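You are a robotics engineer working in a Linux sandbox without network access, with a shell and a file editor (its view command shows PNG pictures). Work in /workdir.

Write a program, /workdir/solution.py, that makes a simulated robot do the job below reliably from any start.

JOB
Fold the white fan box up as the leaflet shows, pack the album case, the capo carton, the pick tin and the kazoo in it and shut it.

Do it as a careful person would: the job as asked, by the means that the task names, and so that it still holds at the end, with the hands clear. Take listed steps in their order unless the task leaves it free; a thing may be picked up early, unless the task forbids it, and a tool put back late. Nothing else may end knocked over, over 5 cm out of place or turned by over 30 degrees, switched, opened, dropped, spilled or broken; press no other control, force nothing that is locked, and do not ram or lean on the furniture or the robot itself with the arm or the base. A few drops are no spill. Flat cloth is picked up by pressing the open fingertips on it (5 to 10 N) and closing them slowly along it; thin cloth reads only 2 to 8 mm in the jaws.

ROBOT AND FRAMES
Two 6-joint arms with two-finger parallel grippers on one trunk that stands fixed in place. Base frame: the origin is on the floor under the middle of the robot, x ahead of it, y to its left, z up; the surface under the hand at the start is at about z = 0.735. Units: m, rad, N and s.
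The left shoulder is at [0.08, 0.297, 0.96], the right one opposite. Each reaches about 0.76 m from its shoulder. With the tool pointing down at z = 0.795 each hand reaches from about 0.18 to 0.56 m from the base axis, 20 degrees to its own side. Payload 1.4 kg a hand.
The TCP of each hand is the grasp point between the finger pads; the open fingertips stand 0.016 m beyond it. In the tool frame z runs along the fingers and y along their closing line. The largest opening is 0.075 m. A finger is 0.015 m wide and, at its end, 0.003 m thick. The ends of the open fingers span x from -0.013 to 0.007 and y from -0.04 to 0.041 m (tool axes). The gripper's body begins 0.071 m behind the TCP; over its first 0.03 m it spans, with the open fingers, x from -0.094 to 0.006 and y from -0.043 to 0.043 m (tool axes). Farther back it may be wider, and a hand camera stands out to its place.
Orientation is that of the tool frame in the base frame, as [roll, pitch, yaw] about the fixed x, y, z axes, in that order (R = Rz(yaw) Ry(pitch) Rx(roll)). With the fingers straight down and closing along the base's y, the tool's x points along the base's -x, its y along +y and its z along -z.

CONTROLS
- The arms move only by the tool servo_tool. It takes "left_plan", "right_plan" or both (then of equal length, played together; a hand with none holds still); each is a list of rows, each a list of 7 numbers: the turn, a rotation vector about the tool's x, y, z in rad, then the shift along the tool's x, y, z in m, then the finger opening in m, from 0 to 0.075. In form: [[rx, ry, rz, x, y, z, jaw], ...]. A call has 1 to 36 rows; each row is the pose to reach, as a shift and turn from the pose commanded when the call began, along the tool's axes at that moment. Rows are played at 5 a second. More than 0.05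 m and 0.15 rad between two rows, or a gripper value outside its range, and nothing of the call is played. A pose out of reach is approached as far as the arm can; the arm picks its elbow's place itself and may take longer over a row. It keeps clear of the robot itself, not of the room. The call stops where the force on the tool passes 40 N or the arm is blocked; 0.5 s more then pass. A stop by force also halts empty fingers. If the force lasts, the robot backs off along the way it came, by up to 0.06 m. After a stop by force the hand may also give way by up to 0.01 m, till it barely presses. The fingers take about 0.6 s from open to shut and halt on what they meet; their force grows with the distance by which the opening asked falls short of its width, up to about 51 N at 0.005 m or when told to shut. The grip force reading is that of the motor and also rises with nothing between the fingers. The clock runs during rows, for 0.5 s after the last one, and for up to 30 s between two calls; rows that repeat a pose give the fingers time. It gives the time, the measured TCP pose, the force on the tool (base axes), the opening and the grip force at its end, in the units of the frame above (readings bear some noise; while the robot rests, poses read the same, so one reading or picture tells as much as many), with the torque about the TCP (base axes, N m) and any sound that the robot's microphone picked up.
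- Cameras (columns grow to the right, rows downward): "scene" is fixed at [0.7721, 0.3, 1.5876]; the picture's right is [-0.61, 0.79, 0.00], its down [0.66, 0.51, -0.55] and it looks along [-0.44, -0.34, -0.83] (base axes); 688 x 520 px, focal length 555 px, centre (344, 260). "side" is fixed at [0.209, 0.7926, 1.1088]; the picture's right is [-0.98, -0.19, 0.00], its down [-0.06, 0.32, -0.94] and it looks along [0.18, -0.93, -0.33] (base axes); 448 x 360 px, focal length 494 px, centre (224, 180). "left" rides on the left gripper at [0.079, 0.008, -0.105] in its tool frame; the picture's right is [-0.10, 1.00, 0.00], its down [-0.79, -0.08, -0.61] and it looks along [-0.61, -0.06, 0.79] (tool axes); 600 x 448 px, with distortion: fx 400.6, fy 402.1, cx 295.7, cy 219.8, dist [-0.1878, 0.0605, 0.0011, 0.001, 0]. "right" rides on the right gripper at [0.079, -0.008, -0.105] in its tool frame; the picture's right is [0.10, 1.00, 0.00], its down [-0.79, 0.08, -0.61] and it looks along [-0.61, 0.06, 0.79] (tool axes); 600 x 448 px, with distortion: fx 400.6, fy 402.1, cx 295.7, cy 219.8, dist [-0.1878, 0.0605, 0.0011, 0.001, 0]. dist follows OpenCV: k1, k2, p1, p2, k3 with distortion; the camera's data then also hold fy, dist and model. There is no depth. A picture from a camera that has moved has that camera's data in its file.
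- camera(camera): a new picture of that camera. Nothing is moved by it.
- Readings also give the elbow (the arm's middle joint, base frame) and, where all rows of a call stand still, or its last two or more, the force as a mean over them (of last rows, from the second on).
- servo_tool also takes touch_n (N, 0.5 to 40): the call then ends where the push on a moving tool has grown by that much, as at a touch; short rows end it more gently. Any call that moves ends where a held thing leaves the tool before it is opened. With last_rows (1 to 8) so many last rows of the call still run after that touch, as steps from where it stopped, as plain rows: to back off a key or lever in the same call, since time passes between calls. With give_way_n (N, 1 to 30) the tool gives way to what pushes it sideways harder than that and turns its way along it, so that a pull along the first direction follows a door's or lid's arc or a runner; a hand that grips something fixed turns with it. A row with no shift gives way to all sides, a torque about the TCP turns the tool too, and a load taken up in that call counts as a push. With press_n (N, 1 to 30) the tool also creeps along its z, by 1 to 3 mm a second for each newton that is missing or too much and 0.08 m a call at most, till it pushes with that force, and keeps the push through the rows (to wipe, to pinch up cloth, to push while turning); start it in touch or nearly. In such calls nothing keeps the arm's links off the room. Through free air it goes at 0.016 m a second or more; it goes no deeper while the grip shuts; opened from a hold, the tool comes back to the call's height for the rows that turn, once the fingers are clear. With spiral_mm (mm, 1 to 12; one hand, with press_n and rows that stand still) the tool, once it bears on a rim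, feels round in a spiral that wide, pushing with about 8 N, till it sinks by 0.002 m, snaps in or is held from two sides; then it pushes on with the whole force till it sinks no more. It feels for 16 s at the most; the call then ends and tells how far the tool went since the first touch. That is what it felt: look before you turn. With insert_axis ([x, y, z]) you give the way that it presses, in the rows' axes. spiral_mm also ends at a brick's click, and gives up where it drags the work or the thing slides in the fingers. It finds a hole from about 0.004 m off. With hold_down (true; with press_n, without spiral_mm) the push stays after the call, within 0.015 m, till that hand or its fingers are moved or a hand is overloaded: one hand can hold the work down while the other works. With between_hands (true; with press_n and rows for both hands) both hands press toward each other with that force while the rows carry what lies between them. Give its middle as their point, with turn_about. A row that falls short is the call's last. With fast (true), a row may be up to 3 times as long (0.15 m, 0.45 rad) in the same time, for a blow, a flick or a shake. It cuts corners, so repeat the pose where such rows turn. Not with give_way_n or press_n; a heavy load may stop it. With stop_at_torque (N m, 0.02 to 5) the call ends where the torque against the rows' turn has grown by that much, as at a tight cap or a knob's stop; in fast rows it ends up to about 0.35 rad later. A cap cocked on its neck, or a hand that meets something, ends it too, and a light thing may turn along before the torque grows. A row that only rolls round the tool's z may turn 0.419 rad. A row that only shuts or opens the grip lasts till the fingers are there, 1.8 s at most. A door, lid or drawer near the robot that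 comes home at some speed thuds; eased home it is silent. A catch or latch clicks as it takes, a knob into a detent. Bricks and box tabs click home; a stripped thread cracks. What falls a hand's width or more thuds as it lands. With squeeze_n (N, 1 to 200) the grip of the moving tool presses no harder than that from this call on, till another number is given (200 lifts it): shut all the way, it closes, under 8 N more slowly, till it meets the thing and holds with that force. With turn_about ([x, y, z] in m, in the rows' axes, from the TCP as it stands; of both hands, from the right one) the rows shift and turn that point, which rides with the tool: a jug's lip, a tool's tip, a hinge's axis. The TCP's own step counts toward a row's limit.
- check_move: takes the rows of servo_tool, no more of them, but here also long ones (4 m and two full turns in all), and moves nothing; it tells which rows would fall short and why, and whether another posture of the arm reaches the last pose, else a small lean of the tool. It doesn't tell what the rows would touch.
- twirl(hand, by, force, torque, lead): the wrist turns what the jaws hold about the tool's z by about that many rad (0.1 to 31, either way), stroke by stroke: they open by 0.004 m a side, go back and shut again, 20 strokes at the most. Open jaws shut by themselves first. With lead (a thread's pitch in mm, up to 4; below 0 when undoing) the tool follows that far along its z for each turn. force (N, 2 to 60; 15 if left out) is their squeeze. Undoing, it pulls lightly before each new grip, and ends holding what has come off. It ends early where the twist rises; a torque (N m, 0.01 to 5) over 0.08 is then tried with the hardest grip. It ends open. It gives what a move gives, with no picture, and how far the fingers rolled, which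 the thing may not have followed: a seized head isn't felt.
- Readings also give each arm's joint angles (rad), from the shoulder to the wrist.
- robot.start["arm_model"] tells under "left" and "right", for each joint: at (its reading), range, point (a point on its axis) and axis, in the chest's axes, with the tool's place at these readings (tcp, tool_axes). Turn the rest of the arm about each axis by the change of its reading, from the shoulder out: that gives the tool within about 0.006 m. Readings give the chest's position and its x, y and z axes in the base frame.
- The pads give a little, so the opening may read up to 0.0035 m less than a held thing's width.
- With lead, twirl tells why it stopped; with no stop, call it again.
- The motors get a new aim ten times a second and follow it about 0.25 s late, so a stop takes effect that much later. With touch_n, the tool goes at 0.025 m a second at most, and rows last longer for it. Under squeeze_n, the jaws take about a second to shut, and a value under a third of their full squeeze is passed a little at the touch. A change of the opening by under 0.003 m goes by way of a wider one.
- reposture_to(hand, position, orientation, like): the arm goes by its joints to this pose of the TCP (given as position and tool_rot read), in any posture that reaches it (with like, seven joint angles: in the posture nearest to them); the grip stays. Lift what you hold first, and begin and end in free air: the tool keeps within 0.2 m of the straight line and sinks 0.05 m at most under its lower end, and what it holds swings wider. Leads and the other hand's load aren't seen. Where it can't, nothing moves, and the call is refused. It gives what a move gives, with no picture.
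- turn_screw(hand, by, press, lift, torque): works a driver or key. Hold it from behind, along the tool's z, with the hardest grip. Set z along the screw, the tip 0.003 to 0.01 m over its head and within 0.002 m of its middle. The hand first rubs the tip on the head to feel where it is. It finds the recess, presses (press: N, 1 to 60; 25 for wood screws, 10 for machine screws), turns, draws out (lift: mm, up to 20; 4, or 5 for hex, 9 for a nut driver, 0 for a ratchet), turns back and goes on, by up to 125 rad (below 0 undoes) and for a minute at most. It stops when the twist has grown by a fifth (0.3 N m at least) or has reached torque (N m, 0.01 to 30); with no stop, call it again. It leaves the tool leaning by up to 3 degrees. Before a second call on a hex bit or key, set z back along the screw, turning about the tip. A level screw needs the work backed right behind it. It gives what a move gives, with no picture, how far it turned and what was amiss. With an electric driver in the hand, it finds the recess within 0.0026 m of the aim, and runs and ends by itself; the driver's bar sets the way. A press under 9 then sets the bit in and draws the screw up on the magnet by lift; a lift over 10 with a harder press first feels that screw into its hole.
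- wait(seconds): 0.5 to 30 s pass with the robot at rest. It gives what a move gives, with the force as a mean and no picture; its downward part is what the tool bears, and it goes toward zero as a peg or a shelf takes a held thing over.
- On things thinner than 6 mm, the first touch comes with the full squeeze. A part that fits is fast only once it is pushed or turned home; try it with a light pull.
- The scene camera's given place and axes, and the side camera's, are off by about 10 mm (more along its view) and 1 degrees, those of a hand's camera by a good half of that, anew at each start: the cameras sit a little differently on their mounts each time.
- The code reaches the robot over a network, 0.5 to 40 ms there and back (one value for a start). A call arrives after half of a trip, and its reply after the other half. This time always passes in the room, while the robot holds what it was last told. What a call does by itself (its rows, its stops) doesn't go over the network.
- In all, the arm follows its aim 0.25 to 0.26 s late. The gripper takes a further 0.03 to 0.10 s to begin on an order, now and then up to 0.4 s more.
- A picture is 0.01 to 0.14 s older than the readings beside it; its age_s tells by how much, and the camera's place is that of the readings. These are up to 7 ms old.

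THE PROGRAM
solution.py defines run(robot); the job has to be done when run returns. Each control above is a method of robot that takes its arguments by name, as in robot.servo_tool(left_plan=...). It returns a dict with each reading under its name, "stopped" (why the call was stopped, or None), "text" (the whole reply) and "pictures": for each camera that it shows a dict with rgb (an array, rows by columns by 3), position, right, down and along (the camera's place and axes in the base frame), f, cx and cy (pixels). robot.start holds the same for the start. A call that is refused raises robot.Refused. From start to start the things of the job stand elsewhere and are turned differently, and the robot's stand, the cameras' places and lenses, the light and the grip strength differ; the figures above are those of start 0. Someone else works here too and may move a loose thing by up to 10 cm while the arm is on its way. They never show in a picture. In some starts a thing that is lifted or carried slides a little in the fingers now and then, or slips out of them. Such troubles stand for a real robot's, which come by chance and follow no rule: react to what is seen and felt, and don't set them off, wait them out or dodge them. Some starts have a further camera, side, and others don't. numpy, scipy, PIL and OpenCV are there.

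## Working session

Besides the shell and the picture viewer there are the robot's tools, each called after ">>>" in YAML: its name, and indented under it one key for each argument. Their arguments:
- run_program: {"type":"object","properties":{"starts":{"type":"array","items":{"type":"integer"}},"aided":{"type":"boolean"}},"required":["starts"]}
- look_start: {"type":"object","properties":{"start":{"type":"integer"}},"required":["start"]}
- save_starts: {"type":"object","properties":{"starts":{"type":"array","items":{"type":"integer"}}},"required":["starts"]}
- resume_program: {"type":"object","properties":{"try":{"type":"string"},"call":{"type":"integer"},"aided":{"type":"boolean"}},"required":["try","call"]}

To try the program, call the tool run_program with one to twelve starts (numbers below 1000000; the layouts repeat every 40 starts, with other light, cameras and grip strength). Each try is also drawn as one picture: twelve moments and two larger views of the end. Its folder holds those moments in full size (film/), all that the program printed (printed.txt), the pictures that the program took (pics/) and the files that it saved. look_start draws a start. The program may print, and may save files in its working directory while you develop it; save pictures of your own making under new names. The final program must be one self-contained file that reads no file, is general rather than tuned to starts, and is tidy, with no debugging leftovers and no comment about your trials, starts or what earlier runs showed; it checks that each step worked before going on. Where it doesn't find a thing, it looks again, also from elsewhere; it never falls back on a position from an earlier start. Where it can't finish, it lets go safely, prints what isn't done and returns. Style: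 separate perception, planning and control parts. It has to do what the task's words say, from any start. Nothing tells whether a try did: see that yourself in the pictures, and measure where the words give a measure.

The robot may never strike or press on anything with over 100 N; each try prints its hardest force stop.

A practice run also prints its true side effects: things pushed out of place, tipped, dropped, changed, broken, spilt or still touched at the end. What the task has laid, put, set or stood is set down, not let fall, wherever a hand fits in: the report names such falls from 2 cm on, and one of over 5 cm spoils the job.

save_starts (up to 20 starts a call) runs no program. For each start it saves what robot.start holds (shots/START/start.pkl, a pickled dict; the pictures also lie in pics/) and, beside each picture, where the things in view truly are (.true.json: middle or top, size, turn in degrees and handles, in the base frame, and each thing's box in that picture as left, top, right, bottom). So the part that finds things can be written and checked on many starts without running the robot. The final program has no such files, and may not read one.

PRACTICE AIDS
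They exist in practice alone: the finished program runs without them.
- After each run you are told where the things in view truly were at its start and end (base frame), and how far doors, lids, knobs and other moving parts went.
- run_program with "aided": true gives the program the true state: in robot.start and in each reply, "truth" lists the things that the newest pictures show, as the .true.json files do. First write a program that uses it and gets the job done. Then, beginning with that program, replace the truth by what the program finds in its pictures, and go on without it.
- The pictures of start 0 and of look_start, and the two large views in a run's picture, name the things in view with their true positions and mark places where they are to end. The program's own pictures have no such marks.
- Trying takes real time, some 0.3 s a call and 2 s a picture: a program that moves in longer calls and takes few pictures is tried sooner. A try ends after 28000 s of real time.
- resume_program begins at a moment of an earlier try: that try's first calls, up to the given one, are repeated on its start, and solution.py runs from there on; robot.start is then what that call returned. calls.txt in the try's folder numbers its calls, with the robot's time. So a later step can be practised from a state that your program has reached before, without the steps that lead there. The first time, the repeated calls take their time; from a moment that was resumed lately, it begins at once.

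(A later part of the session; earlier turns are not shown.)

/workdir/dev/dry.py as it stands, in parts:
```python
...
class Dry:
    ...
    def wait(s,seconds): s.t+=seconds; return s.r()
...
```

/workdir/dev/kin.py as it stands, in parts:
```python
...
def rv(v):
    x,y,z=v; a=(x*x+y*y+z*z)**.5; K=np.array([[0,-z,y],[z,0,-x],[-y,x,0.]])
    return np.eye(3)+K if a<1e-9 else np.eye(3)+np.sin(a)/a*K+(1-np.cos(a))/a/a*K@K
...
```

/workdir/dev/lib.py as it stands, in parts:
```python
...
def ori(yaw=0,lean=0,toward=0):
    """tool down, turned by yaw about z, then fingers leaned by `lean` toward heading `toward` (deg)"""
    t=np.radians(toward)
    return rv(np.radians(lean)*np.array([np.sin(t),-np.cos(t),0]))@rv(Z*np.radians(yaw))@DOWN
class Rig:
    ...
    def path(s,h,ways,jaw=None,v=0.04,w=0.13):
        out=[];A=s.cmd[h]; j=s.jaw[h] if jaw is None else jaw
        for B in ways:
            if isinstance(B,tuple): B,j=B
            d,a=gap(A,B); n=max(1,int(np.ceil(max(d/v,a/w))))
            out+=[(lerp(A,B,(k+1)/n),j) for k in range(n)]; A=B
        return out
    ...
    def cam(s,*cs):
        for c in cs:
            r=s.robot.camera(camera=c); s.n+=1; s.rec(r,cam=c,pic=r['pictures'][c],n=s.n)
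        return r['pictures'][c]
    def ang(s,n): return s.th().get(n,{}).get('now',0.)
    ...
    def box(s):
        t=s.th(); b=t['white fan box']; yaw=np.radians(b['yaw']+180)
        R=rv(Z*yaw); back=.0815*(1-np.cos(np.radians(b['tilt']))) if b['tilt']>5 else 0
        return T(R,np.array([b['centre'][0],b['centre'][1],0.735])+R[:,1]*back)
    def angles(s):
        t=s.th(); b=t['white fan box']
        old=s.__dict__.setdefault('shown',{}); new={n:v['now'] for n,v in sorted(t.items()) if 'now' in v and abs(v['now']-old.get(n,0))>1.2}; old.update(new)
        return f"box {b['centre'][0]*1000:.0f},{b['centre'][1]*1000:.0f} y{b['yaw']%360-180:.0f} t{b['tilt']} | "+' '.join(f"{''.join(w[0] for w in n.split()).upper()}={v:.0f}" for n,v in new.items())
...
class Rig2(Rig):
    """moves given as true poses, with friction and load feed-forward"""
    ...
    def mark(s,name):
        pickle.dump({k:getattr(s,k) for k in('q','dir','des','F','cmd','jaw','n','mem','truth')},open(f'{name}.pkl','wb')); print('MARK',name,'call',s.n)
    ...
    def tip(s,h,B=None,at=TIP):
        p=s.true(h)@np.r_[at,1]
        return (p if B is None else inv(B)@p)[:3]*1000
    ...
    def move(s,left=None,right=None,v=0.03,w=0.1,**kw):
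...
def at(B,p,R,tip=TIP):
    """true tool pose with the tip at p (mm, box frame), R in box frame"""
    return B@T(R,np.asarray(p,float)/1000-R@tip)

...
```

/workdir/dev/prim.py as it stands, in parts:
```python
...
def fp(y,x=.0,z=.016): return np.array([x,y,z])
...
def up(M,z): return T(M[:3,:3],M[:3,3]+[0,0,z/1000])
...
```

```bash
cd /workdir; cat dev/prim.py
```

```text
from lib import *
def fp(y,x=.0,z=.016): return np.array([x,y,z])
def frame(B,u,v,head): return B@T(rv(Z*np.radians(head)),[u/1000,v/1000,0])
class Flap:
    """crease frame H: x outward, z up"""
    def __init__(s,g,h,H,L,yaw,name):
        s.g,s.h,s.H,s.L,s.yaw,s.name=g,h,H,L,yaw,name; s.sg=np.sign(ori(yaw)[0,1]); s.Rb=H[:3,:3]
    gam=0
    def px(s): return .001 if abs(s.gam)<1 else .007 if s.gam<0 else -.005
    def pa(s,w): return fp(-s.sg*w/2,s.px())
    def pb(s,w): return fp(s.sg*w/2,s.px())
    def M(s,x,z,t,p): return at(s.H,[x,0,z],ori(s.yaw,t,0)@rv(Y*np.radians(s.gam)),p)
    def go(s,W,**k): return s.g.move(**{s.h:W},**k)
    def F(s,x,z): return s.Rb@[x,0,z]
    def w(s): return s.g.r[s.h+'_width']
    def gf(s): return s.g.r[s.h+'_grip_force']
    def st(s,l):
        g=s.g
        if l in('top','held'): print(f"  {l}: w={s.w()*1000:.1f} gf={s.gf()} A{g.tip(s.h,s.H,s.pa(s.w()))} B{g.tip(s.h,s.H,s.pb(s.w()))} f={s.Rb.T@g.f(s.h)} {g.ang(s.name)}")
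    def open(s): return min(.075,(s.L+21.5)/1000)
    def start(s,G=12,N=19,P=7):
        L=s.L; w=s.open(); pb,pa=s.pb,s.pa
        s.go([dict(M=s.M(L+8,50,-6,pb(w)),jaw=w,F=[0,0,0]),s.M(L+8,8,-6,pb(w)),dict(M=s.M(L+8,0,-6,pb(w)),F=[0,0,-1.5],at=pb(w),n=2),
              dict(M=s.M(L-3,0,-6,pb(w)),F=s.F(-2.5,-1.5),at=pb(w),n=3)],squeeze_n=200)
        for k in range(4):
            x=s.g.tip(s.h,s.H,pb(w))[0]
            if x<L-1.5: break
            s.go([dict(M=s.M(L-3-(k+1)*5,0,-6,pb(w)),n=2)])
        W=[dict(M=s.M(x,0,-4.5,pb(w)),F=s.F(-3,-N),at=pb(w))]
        for k in range(8):
            f=(k+1)/8; j=w-.0035*(k//2+1); w1=max(j,w-.009)
            W.append(dict(M=s.M(x,0,-4.5+4*f,pb(w1)),jaw=j,n=1,F=[s.F(-3-(P-3)*f,-N*(1-f)),s.F(0,-N*f)],at=[pb(w1),pa(w1)]))
        s.go(W,squeeze_n=G); s.st('squeeze')
        if s.gf()<G-5: s.tl=0; return
        s.H=s.H@T(np.eye(3),[(s.g.tip(s.h,s.H,pb(s.w()))[0]-L)/1000,0,0])
        s.swing(0,L-s.w()*1000,G,N,P,range(3,34,3),(16,3))
    def swing(s,t0,xa,G,N0,P0,steps,end=None):
        L=s.L; t0=np.radians(t0); h=L*np.sin(t0); W=[]
        for k,d in enumerate(steps):
            N,P=(N0,P0) if end is None else np.array([N0,P0])+(np.array(end)-[N0,P0])*(k+1)/len(steps)
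            t=t0+np.radians(d); e=np.array([-xa+L*np.cos(t),L*np.sin(t)]); D=np.hypot(*e); w=np.sqrt(D*D-h*h)/1000; tl=np.arctan2(e[1],e[0])-np.arcsin(h/D)
            S=G+(P*np.cos(tl)+N*np.sin(tl))/2; Ft=(230/L*min(1,d/8)-S*np.sin(t-tl))/np.cos(t-tl)
            fx,fz=-S*np.cos(tl)-Ft*np.sin(tl),-S*np.sin(tl)+Ft*np.cos(tl)
            W.append(dict(M=s.M(xa,2,np.degrees(tl)-1,s.pa(w)),F=[s.F(-P-fx,-N-fz),s.F(fx,fz)],at=[s.pa(w),s.pb(w)+[0,0,-h/1000]],n=1,jaw=.02))
        s.go(W,squeeze_n=G); s.tl=np.degrees(tl); s.st('top'); s.g.wait(3)
    def release(s):
        w=s.open()
        s.go([dict(M=s.M(-10,6,s.tl,s.pa(w)),jaw=w,F=[0,0,0],n=4),dict(M=s.M(-10,50,0,s.pa(w)))],squeeze_n=200)
    def grip(s,t0,G,N,P):
        w=s.open(); w1=(s.L*np.cos(np.radians(t0))+5)/1000
        s.go([dict(M=s.M(-11,50,-1,s.pa(w)),jaw=w,F=[0,0,0]),s.M(-11,8,-1,s.pa(w)),dict(M=s.M(-11,2,-1,s.pa(w)),F=[0,0,-N],at=s.pa(w)),dict(M=s.M(-5,2,-1,s.pa(w1)),F=s.F(-P,-N),at=s.pa(w1),jaw=.02,n=7)],squeeze_n=G); s.st('grip')
    def stroke(s,t0):
        G=np.interp(t0,[5,20],[11,8]); N=np.interp(t0,[5,20],[17,12]); P=np.interp(t0,[5,20],[5,1])
        s.grip(t0,G,N,P); s.swing(t0,-4,G,N,P,range(4,45,4),(12,1))
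    def pinch(s,t0,N=11,top=47,hold=10):
        s.grip(t0,8,N,1); w=(s.L*np.cos(np.radians(t0))+2)/1000; c=s.pa(0)
        s.go([dict(M=s.M(-2,2,15,s.pa(w)),F=[0,0,-N],at=s.pa(w),n=4)]); s.st('lean')
        s.go([dict(M=s.M(-2,3,18,c),F=[0,0,-7],at=c,jaw=0,n=8)],squeeze_n=30); s.st('pinch')
        d=lambda t:np.array([-np.sin(np.radians(t)),np.cos(np.radians(t))])*6+[0,1.2]
        s.go([dict(M=s.M(*d(min(30,top)),min(30,top),c),F=[0,0,-4],at=c),dict(M=s.M(*d(top),top,c),F=[s.F(0,-4),s.F(-4,-4),s.F(4,4)],at=[c,c-[0,0,.04],c],n=4)],squeeze_n=40); s.st('over')
        s.g.wait(hold); s.st('held')
        s.go([dict(M=s.M(*d(-5),-5,c),F=[0,0,-1]),dict(jaw=.03,n=3),dict(M=s.M(10,85,-5,c),F=[0,0,0])],squeeze_n=200)
def fold(g,h,where,L,yaw,name,gam=0,**k2):
    for k in range(9):
        g.cam('scene'); t=g.ang(name) if type(g.robot).__name__!='Dry' else (0,13,35,60)[k]; print(g.angles()); f=Flap(g,h,frame(g.box(),*where),L,yaw,name)
        if t>48: return
        if t>30: f.gam=gam; f.pinch(t,**k2); continue
        f.start() if t<5 else f.stroke(t)
        f.release()
    raise RuntimeError('no fold')
def settle(g,h,M,tol=1.5,n=3,**w):
    """go to M and correct by the readings"""
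    g.move(**{h:[dict(M=M,**w)]}); C=M.copy()
    for k in range(n):
        E=g.true(h); dp=M[:3,3]-E[:3,3]; dr=vr(M[:3,:3]@E[:3,:3].T)
        if np.linalg.norm(dp)*1000<tol and np.linalg.norm(dr)<.012: break
        C=T(rv(dr)@C[:3,:3],C[:3,3]+dp); g.move(**{h:[dict(M=C,n=2)]})
def drag(g,B0,B1,h='right',p=(0,0),yaw=0,N=8):
    R=ori(yaw); A=lambda B,z: at(B,[p[0],p[1],z],R); go=lambda W:g.move(**{h:W})
    go([dict(M=A(B0,70),jaw=.075,F=[0,0,0]),A(B0,10),dict(M=A(B0,2),F=[0,0,-N])])
    E0=g.true(h); G=B1@inv(B0)@E0; C=A(B1,2)
    for k in range(4):
        E=g.true(h); d=(G[:3,3]-E[:3,3])*[1,1,0]; a=vr(G[:3,:3]@E[:3,:3].T)[2]
        print('  drag',d*1000,np.degrees(a))
        if np.linalg.norm(d)<.004 and abs(a)<.03: break
        if k: C=T(rv(Z*a)@C[:3,:3],C[:3,3]+d)
        go([dict(M=C,F=.45*N*unit(d)-N*Z,v=.02)])
    E=g.true(h); B=E@inv(E0)@B0; B=T(rv(Z*np.arctan2(B[1,0],B[0,0])),[B[0,3],B[1,3],.735])
    go([dict(M=A(B,2),F=[0,0,-2]),dict(M=A(B,70),F=[0,0,0])]); return B
def place(x,y,yaw): return T(rv(Z*np.radians(yaw)),[x,y,.735])
def carry(g,h,B0,B1,t=79,side=1,v=-20,lean=0):
    """pinch a standing side wall and slide the box"""
    def M(B,r,w=0):
        H=frame(B,91.5*side,v,0 if side>0 else 180); a=np.radians(t)
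        return at(H,[r*np.cos(a),0,1.2+r*np.sin(a)],ori(90*side,t-90,0)@rv(Y*np.radians(lean)),fp(0,.001))
    go=lambda W,**k:g.move(**{h:W},**k)
    go([dict(M=M(B0,85),jaw=.04,F=[0,0,0]),M(B0,18),dict(jaw=0,n=5)],squeeze_n=40); print('  carry w',g.r[h+'_width'])
    E0=g.true(h); G=B1@inv(B0)@E0; settle(g,h,G,tol=2.5,v=.02)
    B=g.true(h)@inv(E0)@B0; B=T(rv(Z*np.arctan2(B[1,0],B[0,0])),[B[0,3],B[1,3],.735])
    go([dict(jaw=.04,n=3),M(B,85)],squeeze_n=200); print('  carried',B[:3,3]*1000,np.degrees(np.arctan2(B[1,0],B[0,0]))); return B
def blade(w=0):
    return np.array([[x,sy*(w/2+3+.287*d),16-d] for d in np.arange(0,72,2.) for x in(7,-5-.94*d-.73*max(0,d-53)) for sy in(1,-1)])
def earpose(B,s,e,th,ph,R,r=42,hg=34):
    th,ph=np.radians([th,ph]); w=np.array([s*np.cos(th),0,np.sin(th)]); n=np.array([-s*np.sin(th),0,np.cos(th)])
    d=np.cos(ph)*e*Y+np.sin(ph)*n; m=np.cos(ph)*n-np.sin(ph)*e*Y
    P=(blade()-TIP*1000)@R.T; off=(P[P@w<51.5-hg]@m).max()+1.3
    return at(B,np.array([s*91.5,e*78.2,1.2])+hg*w+r*d-off*m,R)
def up(M,z): return T(M[:3,:3],M[:3,3]+[0,0,z/1000])
def ear(g,B,s,e,R,h='right',hold=7):
    E=lambda ph,th,hg:earpose(B,s,e,th,ph,R,46,hg)
    g.move(**{h:[dict(M=up(E(-15,76,18),60),jaw=0.002,F=[0,0,0]),E(-15,76,18),E(0,77,18)]+[dict(M=E(*p),v=.015) for p in((20,86,20),(45,87,28),(70,85,35),(95,78,35),(115,72,33),(135,72,30),(140,72,30))]})
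    g.wait(hold); print('  tip',g.tip(h,B),(inv(B)@g.des[h]@np.r_[TIP,1])[:3]*1000,g.angles())
    g.move(**{h:[E(115,72,33),E(85,76,35),up(E(85,76,35),45)]})
import coll,itertools
def earori(B,s,e,other):
    best=(-9,)
    for yaw,a,b in itertools.product(range(-105,136,15),range(-20,41,10),range(-20,31,10)):
        R=ori(yaw,np.hypot(a,b),np.degrees(np.arctan2(b,a))); P=(blade()-TIP*1000)@R.T; P=P[abs(P[:,2]-30)<4]
        slope=max((P@[-s*np.cos(p),-e*np.sin(p),0]).max()/30 for p in(.35,.7))
        cost=.01*max(slope,0)+.00005*np.hypot(a,b)
        if .015-cost<best[0]: continue
        m=coll.margin('right',[earpose(B,s,e,80,p,R,46,20) for p in(-15,45,90,145)]+[up(earpose(B,s,e,80,-15,R,46,20),60)],other)
        best=max(best,(min(m,.015)-cost,yaw,a,b,slope,m))
    print('  ear',s,e,np.round(best,3).tolist()); _,yaw,a,b,*_=best
    return ori(yaw,np.hypot(a,b),np.degrees(np.arctan2(b,a)))

def lean2(yaw,a,b):
    return ori(yaw,np.hypot(a,b),np.degrees(np.arctan2(b,a)))
def hold(g,B,p,R,N,h='right',z0=110):
    c=fp(0,.003); A=lambda z:at(B,[p[0],p[1],z],R,c)
    g.move(**{h:[dict(M=A(z0),jaw=.002,F=[0,0,0]),A(10),dict(M=A(2),F=[0,0,-N],at=c)]})
def unhold(g,h,z=100): g.move(**{h:[dict(F=[0,0,0]),up(g.des[h],z)]})
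class Chain:
    def __init__(s,g,B,gam=20,u=0): s.g,s.B,s.gam,s.u=g,B,gam,u; s.Rb=B[:3,:3]
    def R(s,lam): return ori(0,lam,-90)@rv(Y*np.radians(s.gam))
    def pa(s,w): return fp(-w/2,-.005 if s.gam>0 else .007)
    def pb(s,w): return fp(w/2,-.005 if s.gam>0 else .007)
    def M(s,v,z,lam,p): return at(s.B,[s.u,v,z],s.R(lam),p)
    def F(s,v,z): return s.Rb@[0,v,z]
    def go(s,W,**k): return s.g.move(left=W,**k)
    def st(s,l):
        g=s.g; w=g.r['left_width']; print(f"  {l}: w={w*1000:.1f} A{g.tip('left',s.B,s.pa(w))} B{g.tip('left',s.B,s.pb(w))} f={s.Rb.T@g.f('left')}",g.angles())
    def lift(s,P=7,lam=3):
        w=.04; b=s.pb(w); L=110.5
        s.go([dict(M=s.M(202,60,lam,b),jaw=w,F=[0,0,0]),s.M(202,8,lam,b),dict(M=s.M(202,0,lam,b),F=[0,0,-1.5],at=b,n=2),dict(M=s.M(190,0,lam,b),F=s.F(-3,-1.5),at=b,n=4),dict(F=s.F(-P,-1),at=b,n=3)]); s.st('edge')
        L=s.g.tip('left',s.B,b)[1]-81.5; W=[]
        for t in (1,2,4,6,9,12,16,20,25,30,35,40,45,50,56,62,68,75,82,90):
            a=np.radians(t); p=np.interp(t,[30,70],[P,3]); T_=2.1*min(1,t/8)
            W.append(dict(M=s.M(81.5+L*np.cos(a),L*np.sin(a),lam,b),F=s.F(-p*np.cos(a)-T_*np.sin(a),-p*np.sin(a)+T_*np.cos(a)),at=b,n=1))
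        for k in range(0,20,5): s.go(W[k:k+5]); s.st('lift')
        s.g.wait(4); s.go([dict(M=s.M(170,100,lam,b),F=[0,0,0]),s.M(170,140,lam,b)])
def wallgrip(B,side,v,r,t,lean,yaw=90):
    H=frame(B,91.5*side,v,0 if side>0 else 180); a=np.radians(t)
    return at(H,[r*np.cos(a),0,1.2+r*np.sin(a)],ori(0,t-90,0)@DOWN@ori(yaw*side,lean,90*side),fp(0,.001))
def roll(B,rho,side=-1): return B@T(np.eye(3),[-side*.0915,0,0])@T(rv(-side*Y*np.radians(rho)),[0,0,0])@T(np.eye(3),[side*.0915,0,0])
def scoop(g,c,B,G,P=4):
    a0=c.pa(0.002); k=a0+[0,-.008,-.018]; lam=35; L=110.5
    g.move(right=[roll(B,16)@inv(B)@G],left=[dict(M=c.M(212,70,lam,k),jaw=.002,F=[0,0,0])]); c.st('rolled')
    c.go([c.M(212,25,lam,k),dict(M=c.M(190,25,lam,k),F=c.F(-2,0),at=k,v=.012)]); c.st('edge')
    def arc(t):
        a=np.radians(t); p=np.interp(t,[20,55],[P,0]); return dict(M=c.M(81.5+L*np.cos(a),L*np.sin(a),lam,k),F=c.F(-p*np.cos(a)-2.1*np.sin(a),-p*np.sin(a)+2.1*np.cos(a)),at=k,n=2)
    g.move(right=[dict(M=G,F=[0,0,-10],n=6)],left=[dict(arc(18),n=6)]); c.st('down')
    c.go([arc(t) for t in(25,33,42,52,62)]); c.st('60')
def flat(B): return T(rv(Z*np.arctan2(B[1,0],B[0,0])),[B[0,3],B[1,3],.735])
def rollover(g,c,track,w=.046):
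    c.B=track(); a=c.pa(w); W=[dict(M=c.M(106,92,32,c.pa(.01)),F=c.F(-2.3,.6),at=a,jaw=.01,n=3),dict(M=c.M(84,97,28,a),F=c.F(-3,0),at=a,jaw=w,n=4)]
    def arc(ps,r,lam):
        p=np.radians(ps); f=(220+ps*.8)/(r-5); return dict(M=c.M(80-r*np.sin(p),57+r*np.cos(p),lam,a),F=c.F(-f*np.cos(p),-f*np.sin(p)),at=a,n=2)
    c.go(W); c.st('90')
    for ps in ([(15,43,25),(30,43,22),(45,43,18)],[(60,43,14),(75,43,10),(90,43,5)]):
        c.B=track(); c.go([arc(*p) for p in ps]); c.st('roll%d'%ps[-1][0])
    c.B=track(); g.move(right=[dict(F=[0,0,0],n=2),dict(jaw=.035,n=3)]); c.st('free')
    c.go([dict(M=c.M(39,40,0,a),F=c.F(1,-9),at=a,n=4)]); c.st('d40')
    c.go([dict(M=c.M(40,25,0,a),F=c.F(2,-9),at=a,n=3),dict(M=c.M(40,10,0,a),F=c.F(0,-6),at=a,n=3)]); c.st('d10')
    z=c.pa(.0095)
    c.go([dict(M=c.M(73,12,0,z),F=[0,0,-4],at=z,jaw=0,n=12)],squeeze_n=20); c.st('shut')
    c.go([dict(F=[0,0,-10],at=z,n=4)],squeeze_n=50); c.st('press')
    c.go([dict(F=[0,0,0],n=2),dict(jaw=.03,n=3),c.M(73,80,0,z)],squeeze_n=200); c.st('off')
def jawover(f,xa=-42,tl=27,wend=.008,N=12,hold=6):
    g=f.g; w=.075
    settle(g,f.h,f.M(xa,60,0,f.pa(w)),jaw=w,F=[0,0,0],tol=3)
    f.go([dict(M=f.M(xa,10,0,f.pa(w)),v=.02),dict(M=f.M(xa,2,0,f.pa(w)),F=[0,0,-N],at=f.pa(w)),dict(M=f.M(xa,2,3,f.pa(.05)),jaw=.05,n=5,slow=True),f.M(xa,2,tl,f.pa(.05))],squeeze_n=20); f.st('tilt')
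    for w1 in(.03,wend):
        f.go([dict(M=f.M(xa,2,tl,f.pa(w1)),F=[0,0,-N],at=f.pa(w1),jaw=w1,n=6,slow=True)],squeeze_n=20); f.st('over')
    g.wait(hold); f.st('held')
    f.go([dict(M=f.M(xa,4,tl,f.pa(w)),jaw=w,F=[0,0,0],n=6,slow=True),f.M(xa,6,5,f.pa(w)),f.M(xa,70,0,f.pa(w))],squeeze_n=200)
def tilt(g,B,RL,RR,u=-40,top=86,P=6):
    c=fp(0,.003); A=lambda z:at(B,[-5,-112,z],RR,c); Rb=B[:3,:3]; k=fp(-.004,.001)
    def arc(t,dr=0,P=P):
        a=np.radians(t); r=np.array([0,np.cos(a),np.sin(a)]); n=np.array([0,-np.sin(a),np.cos(a)])
        p=np.array([u,-81.5,1.5])+(164.5+dr)*r+30*n; rad=unit(164.5*r+30*n); tan=np.cross(X,rad)
        return dict(M=at(B,p,RL,k),F=Rb@(-P*rad+(1.45*min(1,t/10))*tan),at=k)
    g.move(right=[dict(M=A(70),jaw=.002,F=[0,0,0])],left=[dict(M=up(arc(0,22)['M'],55),jaw=.002,F=[0,0,0])])
    g.move(right=[dict(M=A(10),v=.02),dict(M=A(2),F=[0,0,-13],at=c)],left=[dict(M=arc(0,22)['M'],v=.02)])
    g.move(left=[dict(arc(0,3,0),n=2),dict(arc(0),n=4)]); print('  touch',g.tip('left',B,k),g.tip('right',B,c),g.angles())
    for ts in((5,10,16,23,30),(38,46,54,62),(70,78,top)):
        g.move(left=[dict(arc(t),n=2) for t in ts]); print('  tilt',ts[-1],g.tip('left',B,k),g.tip('right',B,c),g.angles())
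    g.wait(6)
    g.move(left=[dict(arc(t,0,3),n=2) for t in(78,70,62,54,47)]); print('  back',g.angles())
    g.move(left=[dict(arc(47,5,0),F=[0,0,0],n=2),arc(47,40,0)['M']])
    g.move(right=[dict(F=[0,0,0]),at(B,[-5,-190,70],RR,c)])
def setdown(g,B,t0,RL,u=-30):
    k=fp(0,.003)
    def arc(t,h):
        a=np.radians(t); return at(B,np.array([u,-81.5,1.5])+160*np.array([0,np.cos(a),np.sin(a)])+h*np.array([0,-np.sin(a),np.cos(a)]),RL,k)
    settle(g,'left',arc(t0,85),jaw=.002,tol=3)
    g.move(left=[dict(M=arc(t0,55),v=.01)]+[dict(M=arc(t,55),n=2) for t in np.linspace(t0,0,8)[1:]]); print(g.angles())
    g.move(left=[arc(0,110)])
def jawover(f,xa=-45,r=27,top=158,N=20,hold=6):
    g=f.g; w=.075
    settle(g,f.h,f.M(xa,60,0,f.pa(w)),jaw=w,F=[0,0,0],tol=3)
    w1=(2-xa)/1000
    f.go([dict(M=f.M(xa,10,0,f.pa(w)),v=.02),dict(M=f.M(xa,2,0,f.pa(w)),F=[0,0,-N],at=f.pa(w))],squeeze_n=9)
    f.go([dict(M=f.M(xa,2,2,f.pa(w1)),F=[0,0,-N],at=f.pa(w1),jaw=.025,n=7)],squeeze_n=9)
    for k in range(4):
        if f.gf()>6: break
        f.go([dict(n=3)],squeeze_n=9)
    f.st('top')
    if type(g.robot).__name__!='Dry':
        xb=g.tip(f.h,f.H,f.pb(f.w()))[0]; f.H=f.H@T(np.eye(3),[(xb-1.5)/1000,0,0]); xa=1.5-f.w()*1000; g.jaw[f.h]=f.w()
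    W=[]
    for t in(90,105,120,135,148,top):
        a=np.radians(t); e=np.array([r*np.cos(a)+1.5*np.sin(a)-xa,r*np.sin(a)]); w1=np.hypot(*e)/1000; tl=np.degrees(np.arctan2(e[1],e[0])); n=230/r*np.array([-np.sin(a),np.cos(a)])*min(1,(t-60)/50)
        W.append(dict(M=f.M(xa,2,tl,f.pa(w1)),F=[f.F(-n[0],-N-n[1]),f.F(*n)],at=[f.pa(w1),f.pb(w1)],jaw=w1,n=6 if t==90 else 3,slow=True))
    f.go(W[:3],squeeze_n=200); f.st('top'); f.go(W[3:])
    g.wait(hold); f.st('held')
    f.go([dict(M=f.M(xa,4,25,f.pa(w)),jaw=w,F=[0,0,0],n=6,slow=True),f.M(xa,6,5,f.pa(w)),f.M(xa,70,0,f.pa(w))])

def shut(g,B,b0,ur=5,ul=0,rr=58):
    Rb=B[:3,:3]; k=fp(.004,.001); kl=fp(-.004,.001); RR=lambda l:ori(0,l,90)@rv(Y*np.radians(-20)); RL=lambda l:ori(0,l,-90)@rv(Y*np.radians(-18))
    A=lambda:' '.join(f'{n[:6]}={g.ang(n):.0f}' for n in('back wall','lid','lid flap','left lid wing','right lid wing'))+' '+g.angles().split('|')[0]
    def corner(b,d=30):
        a=np.radians(b); return at(B,[ur,-81.5-206*np.cos(a)+d*.48,1.5+206*np.sin(a)-d*.87],RR(45),k)
    def face(al,r,b=90,l=45,F=0,Fv=0):
        a=np.radians(b); H=np.array([ur,-81.5-53.7*np.cos(a),1.5+53.7*np.sin(a)]); c=np.radians(b+al); d=np.array([0,-np.cos(c),np.sin(c)]); n=np.array([0,np.sin(c),np.cos(c)])
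        return dict(M=at(B,H+r*d-1.5*n,RR(l),k),F=Rb@(F*n+Fv*Y),at=k)
    M0=corner(b0); M1=T(M0[:3,:3],M0[:3,3]-Rb@[0,.035,0]); H=lambda z:at(B,[ul,25+max(0,z-10)*.5,z],RL(33),fp(0,.003))
    g.move(right=[dict(M=up(M1,40),jaw=.002,F=[0,0,0])],left=[dict(M=H(90),jaw=.002,F=[0,0,0])])
    g.move(right=[dict(M=M1,v=.02)],left=[dict(M=H(10),v=.02),dict(M=H(2),F=[0,0,-10],at=fp(0,.003))]); print('ready',A())
    g.move(right=[dict(M=corner(b),v=.015) for b in np.arange(b0,62,7)]); print('up',A())
    g.move(right=[dict(face(0,120,b,F=1),v=.015) for b in(70,80,90)]); print('90',A())
    g.move(right=[dict(face(al,r,F=220/r),v=.012) for al,r in((5,110),(12,95),(20,80),(27,68),(33,rr))]); print('33',A())
    g.move(left=[dict(F=[0,0,0]),H(70),at(B,[ul,125,80],RL(20),kl)]); print('free',A())
    for al in(45,55,65):
        g.move(right=[dict(face(al,rr,l=40,F=220/rr),n=4)]); print(al,A(),g.tip('right',B,k))
    g.mark('half')
    L=lambda v,z,l=16:at(B,[ul,v,z],RL(l),kl)
    g.move(left=[L(112,72,12)])
    for v,z in((90,66),(78,62),(67,61)):
        g.move(left=[dict(M=L(v,z),F=Rb@[0,-(100-v)*.09,0],at=kl,n=4)]); print('tuck',v,A(),g.tip('left',B,kl))
    for al in(71,77):
        g.move(right=[dict(face(al,rr,l=40,F=220/rr+1.5),n=4)]); print(al,A(),g.tip('right',B,k),g.tip('left',B,kl))
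    g.move(left=[dict(M=L(85,66),F=[0,0,0],n=3),L(110,100)]); print('clear',A())
    g.move(right=[dict(face(90,rr,l=35,F=12),n=8)]); print('shut',A(),g.tip('right',B,k))
    g.wait(8); g.move(right=[dict(F=[0,0,0]),up(g.des['right'],80)]); print('off',A())
    for i in range(2): g.wait(15); print('later',A())
def shut(g,B,b0,ur=5,ul=0,rr=62):
    Rb=B[:3,:3]; k=fp(.004,.001); kl=fp(-.004,.001); RR=lambda l:ori(0,l,90)@rv(Y*np.radians(-20)); RL=lambda l:ori(0,l,-90)@rv(Y*np.radians(-18))
    A=lambda:' '.join(f'{n}={g.ang(m):.0f}' for n,m in(('BW','back wall'),('L','lid'),('F','lid flap'),('LW','left lid wing'),('RW','right lid wing')))+' '+g.angles().split('|')[0]
    def corner(b,d=30):
        a=np.radians(b); return at(B,[ur,-81.5-206*np.cos(a)+d*.48,1.5+206*np.sin(a)-d*.87],RR(45),k)
    def face(al,r,b=90,l=45,F=None,drag=.6):
        a=np.radians(b); H=np.array([ur,-81.5-53.7*np.cos(a),1.5+53.7*np.sin(a)]); c=np.radians(b+al); d=np.array([0,-np.cos(c),np.sin(c)]); n=np.array([0,np.sin(c),np.cos(c)])
        F=220/r if F is None else F
        return dict(M=at(B,H+r*d-1.5*n,RR(l),k),F=Rb@(F*(n-min(drag,1/np.tan(np.radians(max(al,1))))*d)),at=k)
    M0=corner(b0); M1=T(M0[:3,:3],M0[:3,3]-Rb@[0,.035,0]); kt=fp(.004,.003); H=lambda z,v=79:at(B,[ul,v,z],RL(45),kt)
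    g.move(right=[dict(M=up(M1,40),jaw=.002,F=[0,0,0])],left=[dict(M=H(100),jaw=.002,F=[0,0,0])])
    g.move(right=[dict(M=M1,v=.02)],left=[dict(M=H(64),v=.015),dict(M=H(56),F=[0,0,-12],at=kt)]); print('ready',A(),g.tip('left',B,kt))
    g.move(right=[dict(M=corner(b),v=.015) for b in np.arange(b0,62,7)]+[dict(face(0,120,b,F=1),v=.015) for b in(70,80,90)],left=[dict(F=Rb@[0,-3,-12],at=kt,n=10)]); print('90',A())
    g.move(right=[dict(face(al,r),v=.012) for al,r in((5,112),(12,102),(20,92),(27,84),(35,76))]); print('35',A())
    for al,r in((45,68),(55,rr),(64,rr)):
        g.move(right=[dict(face(al,r,l=40),n=4)]); print(al,A(),g.tip('right',B,k))
    L=lambda v,z,l=16:at(B,[ul,v,z],RL(l),kl)
    g.move(left=[dict(F=[0,0,0],n=3),H(64,90),H(68,112),L(112,72,12)]); print('free',A()); g.mark('half')
    for v,z in((90,66),(78,62),(67,61)):
        g.move(left=[dict(M=L(v,z),F=Rb@[0,-(100-v)*.09,0],at=kl,n=4)],right=[dict(F=Rb@[0,(100-v)*.07,-4],at=k,n=4)]); print('tuck',v,A(),g.tip('left',B,kl))
    for al in(71,77):
        g.move(right=[dict(face(al,rr,l=40),F=Rb@[0,2,-6],n=4)]); print(al,A(),g.tip('right',B,k),g.tip('left',B,kl))
    g.move(left=[dict(M=L(85,66),F=[0,0,0],n=3),L(110,100)],right=[dict(F=[0,0,-6],at=k,n=3)]); print('clear',A())
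    g.move(right=[dict(face(90,rr,l=35,F=12),n=8)]); print('shut',A(),g.tip('right',B,k))
    g.wait(8); g.move(right=[dict(F=[0,0,0]),up(g.des['right'],80)]); print('off',A())
    for i in range(2): g.wait(15); print('later',A())
```

>>> resume_program:
  try: "055_start0"
  call: 316
  aided: true

```text
start 0: the program ran to its end; ended at 849 s after 20 calls; force stops 0; side effects: fan box flap is still touched; picture: runs/056_start0/film.png
truly, at the start (base frame, m): white fan box middle [0.335, -0.064, 0.736], turned -172.0 degrees; album case middle [0.357, 0.255, 0.754], turned -84.0 degrees; white fan box inside top [0.335, -0.066, 0.738], turned -172.0 degrees; capo carton middle [0.432, 0.265, 0.755], turned -81.0 degrees; pick tin middle [0.279, 0.245, 0.753], turned -87.0 degrees; kazoo middle [0.501, 0.274, 0.756], turned -86.0 degrees; white fan box right side middle [0.218, -0.081, 0.736], turned to 0.0 degrees (shut 90.0, open 0.0); white fan box front wall middle [0.32, 0.043, 0.736], turned to -0.0 degrees (shut 90.0, open 0.0); white fan box right front ear middle [0.203, 0.026, 0.736], turned to -0.0 degrees (shut 90.0, open 0.0); white fan box wall top middle [0.316, 0.073, 0.736], turned to -0.0 degrees (shut 90.0, open 0.0); white fan box inner wall middle [0.312, 0.102, 0.736], turned to 0.0 degrees (shut 90.0, open 0.0); white fan box right back ear middle [0.233, -0.187, 0.736], turned to 0.0 degrees (shut 90.0, open 0.0); white fan box back wall middle [0.35, -0.171, 0.736], turned to -0.0 degrees (shut 90.0, open 0.0); white fan box left side middle [0.452, -0.048, 0.736], turned to 0.0 degrees (shut 90.0, open 0.0); white fan box left front ear middle [0.437, 0.059, 0.736], turned to -0.0 degrees (shut 90.0,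 open 0.0); goods board middle [0.39, 0.259, 0.739], turned -82.0 degrees
truly, at the end (base frame, m): white fan box middle [0.383, -0.054, 0.736], turned 179.0 degrees; album case middle [0.357, 0.255, 0.754], turned -84.0 degrees; white fan box inside top [0.383, -0.056, 0.738], turned 179.0 degrees; capo carton middle [0.432, 0.265, 0.755], turned -81.0 degrees; pick tin middle [0.279, 0.245, 0.753], turned -87.0 degrees; kazoo middle [0.501, 0.274, 0.756], turned -86.0 degrees; white fan box lid flap middle [0.385, 0.024, 0.835], turned to 41.6 degrees (shut 90.0, open 0.0); white fan box wall top middle [0.385, 0.024, 0.79], turned to 82.4 degrees (shut 90.0, open 0.0); white fan box lid middle [0.383, -0.068, 0.816], turned to 74.0 degrees (shut 90.0, open 0.0); white fan box front wall middle [0.385, 0.027, 0.763], turned to 89.5 degrees (shut 90.0, open 0.0); white fan box left lid wing middle [0.47, -0.059, 0.798], turned to 89.5 degrees (shut 90.0, open 0.0); white fan box back wall middle [0.382, -0.138, 0.763], turned to 85.6 degrees (shut 90.0, open 0.0); white fan box right lid wing middle [0.296, -0.056, 0.798], turned to 90.3 degrees (shut 90.0, open 0.0); white fan box left back ear middle [0.445, -0.134, 0.764], turned to 89.3 degrees (shut 90.0, open 0.0); white fan box left side middle [0.475, -0.056, 0.763], turned to 89.0 degrees (shut 90.0, open 0.0); white fan box right side middle [0.291, -0.053, 0.763], turned to 89.0 degrees (shut 90.0, open 0.0)
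truly, parts that move: white fan box right side turns from 90 (shut) to 0 (open) degrees: 0 at the start, 0 to 89.1 on the way, 89 at the end; white fan box front wall turns from 90 (shut) to 0 (open) degrees: -0 at the start, -0 to 90.5 on the way, 89.5 at the end; white fan box right front ear turns from 90 (shut) to 0 (open) degrees: -0 at the start, -0 to -0 on the way, -0 at the end; white fan box wall top turns from 90 (shut) to 0 (open) degrees: -0 at the start, -0 to 82.4 on the way, 82.4 at the end; white fan box inner wall turns from 90 (shut) to 0 (open) degrees: 0 at the start, 0 to 0 on the way, 0 at the end; white fan box right back ear turns from 90 (shut) to 0 (open) degrees: 0 at the start, 0 to 90.4 on the way, 89.3 at the end; white fan box back wall turns from 90 (shut) to 0 (open) degrees: -0 at the start, -0 to 90.6 on the way, 85.6 at the end; white fan box left side turns from 90 (shut) to 0 (open) degrees: 0 at the start, 0 to 89.1 on the way, 89 at the end
ready BW=34 L=-0 F=66 LW=90 RW=90 box 382,-68 y-2 t0  [-4.5 80.1 56.3]
90 BW=87 L=5 F=66 LW=90 RW=90 box 382,-68 y-2 t0 
35 BW=90 L=35 F=66 LW=90 RW=90 box 382,-68 y-2 t0 
45 BW=90 L=47 F=66 LW=90 RW=90 box 382,-68 y-2 t0  [  2.2 -35.4 100. ]
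55 BW=90 L=58 F=66 LW=90 RW=90 box 382,-68 y-2 t0  [  2.7 -34.1  88.1]
64 BW=90 L=65 F=66 LW=90 RW=90 box 382,-68 y-2 t0  [  2.8 -30.5  82.2]
free BW=90 L=70 F=62 LW=90 RW=90 box 382,-68 y-2 t0 
MARK half call 324
tuck 90 BW=90 L=72 F=68 LW=90 RW=90 box 382,-68 y-2 t0  [-1.2 93.3 63.2]
tuck 78 BW=90 L=72 F=83 LW=90 RW=90 box 382,-68 y-2 t0  [-1.2 83.7 56.3]
tuck 67 BW=90 L=72 F=85 LW=90 RW=90 box 382,-69 y-2 t0  [-1.3 81.8 55.9]
71 BW=90 L=73 F=86 LW=90 RW=90 box 382,-69 y-2 t0  [  2.9 -28.3  76.5] [-1.3 81.7 55.8]
77 BW=91 L=73 F=86 LW=90 RW=90 box 382,-69 y-2 t0  [  3.1 -28.2  75.8] [-1.2 81.9 55.8]
clear BW=90 L=83 F=56 LW=90 RW=90 box 382,-66 y-1 t0 
shut BW=91 L=87 F=26 LW=90 RW=90 box 382,-66 y-1 t0  [  5.7 -23.2  63.9]
off BW=86 L=74 F=42 LW=90 RW=90 box 383,-54 y-1 t0 
later BW=86 L=74 F=42 LW=90 RW=90 box 383,-54 y-1 t0 
later BW=86 L=74 F=42 LW=90 RW=90 box 383,-54 y-1 t0
```

View /workdir/runs/056_start0/film.png

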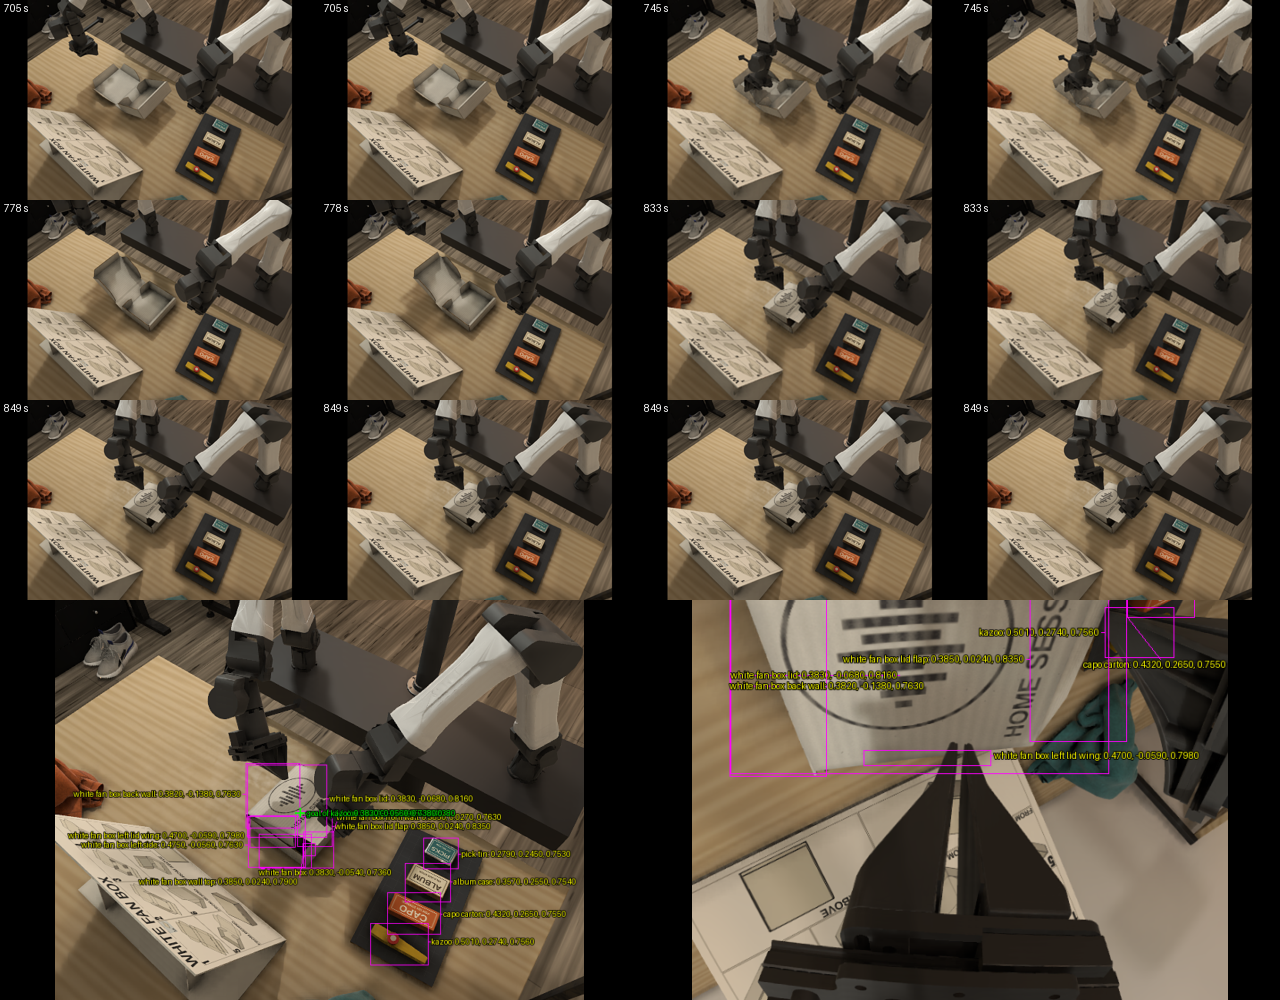

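```bash
cd /workdir; ls runs/056_start0 runs/056_start0/film runs/056_start0/pics; tail -22 runs/056_start0/calls.txt | cut -c1-150
```

```text
runs/056_start0:
calls.txt
film
film.png
half.pkl
log.pkl
pics
printed.txt
solution.py

runs/056_start0/film:
00_705s.png
01_705s.png
02_745s.png
03_745s.png
04_778s.png
05_778s.png
06_833s.png
07_833s.png
08_849s.png
09_849s.png
10_849s.png
11_849s.png

runs/056_start0/pics:
386_scene.json
386_scene.png
407_scene.json
407_scene.png
315 778.3 s wait
316 778.3 s camera
317 781.1 s servo_tool
318 782.9 s servo_tool
319 787.3 s servo_tool
320 789.8 s servo_tool
321 791.2 s servo_tool
322 792.5 s servo_tool
323 793.9 s servo_tool
324 796.9 s servo_tool
325 798.2 s servo_tool
326 799.6 s servo_tool
327 800.9 s servo_tool
328 802.3 s servo_tool
329 803.6 s servo_tool
330 805.2 s servo_tool
331 807.3 s servo_tool
332 815.9 s wait
333 817.6 s servo_tool
334 833.1 s wait
335 848.6 s wait
336 848.7 s camera
```

```bash
cd /workdir; cat > solution.py <<'E'
import sys; sys.path.insert(0,'/workdir/dev')
from prim import *
@guarded
def run(robot,G):
    g=Rig2(robot,'/workdir/runs/056_start0/half.pkl'); G.append(g); B=g.box()
    Rb=B[:3,:3]; k=fp(.004,.001); kl=fp(-.004,.001); RR=lambda l:ori(0,l,90)@rv(Y*np.radians(-20)); RL=lambda l:ori(0,l,-90)@rv(Y*np.radians(-18))
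    A=lambda:' '.join(f'{n}={g.ang(m):.0f}' for n,m in(('BW','back wall'),('L','lid'),('F','lid flap'),('LW','left lid wing'),('RW','right lid wing')))+' '+g.angles().split('|')[0]
    def face(al,r,b=90,l=45,F=None,drag=.6):
        a=np.radians(b); H=np.array([5,-81.5-53.7*np.cos(a),1.5+53.7*np.sin(a)]); c=np.radians(b+al); d=np.array([0,-np.cos(c),np.sin(c)]); n=np.array([0,np.sin(c),np.cos(c)])
        F=220/r if F is None else F
        return dict(M=at(B,H+r*d-1.5*n,RR(l),k),F=Rb@(F*(n-min(drag,1/np.tan(np.radians(max(al,1))))*d)),at=k)
    L=lambda v,z,l=16:at(B,[0,v,z],RL(l),kl)
    for v,z,f,al in((92,72,4,66),(84,72,7,68),(76,71,9,70),(70,70,10,72),(66,69,10,74)):
        g.move(left=[dict(M=L(v,z),F=Rb@[0,-f,0],at=kl,n=4)],right=[dict(face(al,62,l=40),F=Rb@[0,f*.7,-3-f*.4],n=4)]); print('tuck',v,A(),g.tip('left',B,kl),g.tip('right',B,k))
    for al in(78,82):
        g.move(right=[dict(face(al,62,l=40),F=Rb@[0,5,-9],n=4)],left=[dict(M=L(68,66),F=Rb@[0,-6,-1],at=kl,n=4)]); print(al,A(),g.tip('left',B,kl),g.tip('right',B,k))
    g.move(left=[dict(M=L(85,66),F=[0,0,0],n=3),L(125,100),L(170,130)],right=[dict(F=[0,0,-6],at=k,n=3)]); print('clear',A()); g.mark('tucked')
    g.move(right=[dict(face(90,62,l=35,F=12),n=8)]); print('shut',A(),g.tip('right',B,k))
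    g.wait(3); g.move(right=[dict(F=[0,0,0]),up(g.des['right'],110)]); print('off',A())
    for i in range(2): g.wait(15); print('later',A())
    g.cam('scene')
E
python3 dev/dry.py 0 runs/056_start0/half.pkl 2>&1 | tail -5
```

```text
dry ok 15 calls 48 s
```

>>> resume_program:
  try: "056_start0"
  call: 324
  aided: true

```text
start 0: the program ran to its end; ended at 847 s after 14 calls; force stops 0; side effects: fan box lid is still touched; picture: runs/057_start0/film.png
truly, at the start (base frame, m): white fan box middle [0.335, -0.064, 0.736], turned -172.0 degrees; album case middle [0.357, 0.255, 0.754], turned -84.0 degrees; white fan box inside top [0.335, -0.066, 0.738], turned -172.0 degrees; capo carton middle [0.432, 0.265, 0.755], turned -81.0 degrees; pick tin middle [0.279, 0.245, 0.753], turned -87.0 degrees; kazoo middle [0.501, 0.274, 0.756], turned -86.0 degrees; white fan box right side middle [0.218, -0.081, 0.736], turned to 0.0 degrees (shut 90.0, open 0.0); white fan box front wall middle [0.32, 0.043, 0.736], turned to -0.0 degrees (shut 90.0, open 0.0); white fan box right front ear middle [0.203, 0.026, 0.736], turned to -0.0 degrees (shut 90.0, open 0.0); white fan box wall top middle [0.316, 0.073, 0.736], turned to -0.0 degrees (shut 90.0, open 0.0); white fan box inner wall middle [0.312, 0.102, 0.736], turned to 0.0 degrees (shut 90.0, open 0.0); white fan box right back ear middle [0.233, -0.187, 0.736], turned to 0.0 degrees (shut 90.0, open 0.0); white fan box back wall middle [0.35, -0.171, 0.736], turned to -0.0 degrees (shut 90.0, open 0.0); white fan box left side middle [0.452, -0.048, 0.736], turned to 0.0 degrees (shut 90.0, open 0.0); white fan box left front ear middle [0.437, 0.059, 0.736], turned to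 -0.0 degrees (shut 90.0, open 0.0); goods board middle [0.39, 0.259, 0.739], turned -82.0 degrees
truly, at the end (base frame, m): white fan box middle [0.383, -0.055, 0.736], turned 179.0 degrees; album case middle [0.357, 0.255, 0.754], turned -84.0 degrees; white fan box inside top [0.383, -0.057, 0.738], turned 179.0 degrees; capo carton middle [0.432, 0.265, 0.755], turned -81.0 degrees; pick tin middle [0.279, 0.245, 0.753], turned -87.0 degrees; kazoo middle [0.501, 0.274, 0.756], turned -86.0 degrees; white fan box lid flap middle [0.383, -0.055, 0.921], turned to 40.7 degrees (shut 90.0, open 0.0); white fan box lid middle [0.381, -0.117, 0.85], turned to 56.0 degrees (shut 90.0, open 0.0); white fan box left lid wing middle [0.469, -0.1, 0.842], turned to 89.5 degrees (shut 90.0, open 0.0); white fan box right lid wing middle [0.295, -0.096, 0.842], turned to 90.2 degrees (shut 90.0, open 0.0); white fan box wall top middle [0.385, 0.023, 0.79], turned to 82.1 degrees (shut 90.0, open 0.0); white fan box front wall middle [0.385, 0.026, 0.763], turned to 89.5 degrees (shut 90.0, open 0.0); white fan box inner wall middle [0.385, 0.019, 0.764], turned to 97.1 degrees (shut 90.0, open 0.0); white fan box right front ear middle [0.322, 0.025, 0.764], turned to 89.6 degrees (shut 90.0, open 0.0); white fan box back wall middle [0.381, -0.148, 0.761], turned to 66.4 degrees (shut 90.0, open 0.0); white fan box left back ear middle [0.444, -0.136, 0.764], turned to 88.3 degrees (shut 90.0, open 0.0)
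truly, parts that move: white fan box right side turns from 90 (shut) to 0 (open) degrees: 0 at the start, 0 to 89 on the way, 89 at the end; white fan box front wall turns from 90 (shut) to 0 (open) degrees: -0 at the start, -0 to 90.5 on the way, 89.5 at the end; white fan box right front ear turns from 90 (shut) to 0 (open) degrees: -0 at the start, -0 to 90.9 on the way, 89.6 at the end; white fan box wall top turns from 90 (shut) to 0 (open) degrees: -0 at the start, -0 to 82.3 on the way, 82.1 at the end; white fan box inner wall turns from 90 (shut) to 0 (open) degrees: 0 at the start, 0 to 97.1 on the way, 97.1 at the end; white fan box right back ear turns from 90 (shut) to 0 (open) degrees: 0 at the start, 0 to 92.5 on the way, 92.3 at the end; white fan box back wall turns from 90 (shut) to 0 (open) degrees: -0 at the start, -0 to 90.6 on the way, 66.4 at the end; white fan box left side turns from 90 (shut) to 0 (open) degrees: 0 at the start, 0 to 89 on the way, 89 at the end
tuck 92 BW=90 L=77 F=72 LW=90 RW=90 box 381,-69 y-2 t0  [-0.7 81.  75.5] [  1.4 -26.9  74.2]
tuck 84 BW=90 L=79 F=72 LW=90 RW=90 box 381,-69 y-2 t0  [ 0.4 76.9 76.2] [  1.  -26.4  72.8]
tuck 76 BW=90 L=80 F=69 LW=90 RW=90 box 381,-69 y-2 t0  [-0.  75.6 74.4] [  1.  -26.2  71.5]
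tuck 70 BW=89 L=82 F=65 LW=90 RW=90 box 381,-69 y-2 t0  [ 0.  74.3 73.4] [  0.9 -26.1  71. ]
tuck 66 BW=90 L=84 F=48 LW=90 RW=90 box 376,-68 y-2 t0  [-1.8 24.9 87.1] [ -4.2 -15.8  68.5]
78 BW=90 L=85 F=42 LW=90 RW=90 box 375,-67 y-2 t0  [ 2.  35.1 78.5] [ -3.6 -14.9  67. ]
82 BW=91 L=86 F=35 LW=90 RW=90 box 375,-66 y-2 t0  [ 1.6 35.7 78. ] [ -3.5 -14.   65.7]
clear BW=90 L=86 F=35 LW=90 RW=90 box 375,-66 y-2 t0 
MARK tucked call 332
shut BW=91 L=87 F=35 LW=90 RW=90 box 375,-66 y-2 t0  [ -1.8 -13.7  64.2]
off BW=67 L=56 F=41 LW=90 RW=90 box 383,-55 y-1 t0 
later BW=66 L=56 F=41 LW=90 RW=90 box 383,-55 y-1 t0 
later BW=66 L=56 F=41 LW=90 RW=90 box 383,-55 y-1 t0
```

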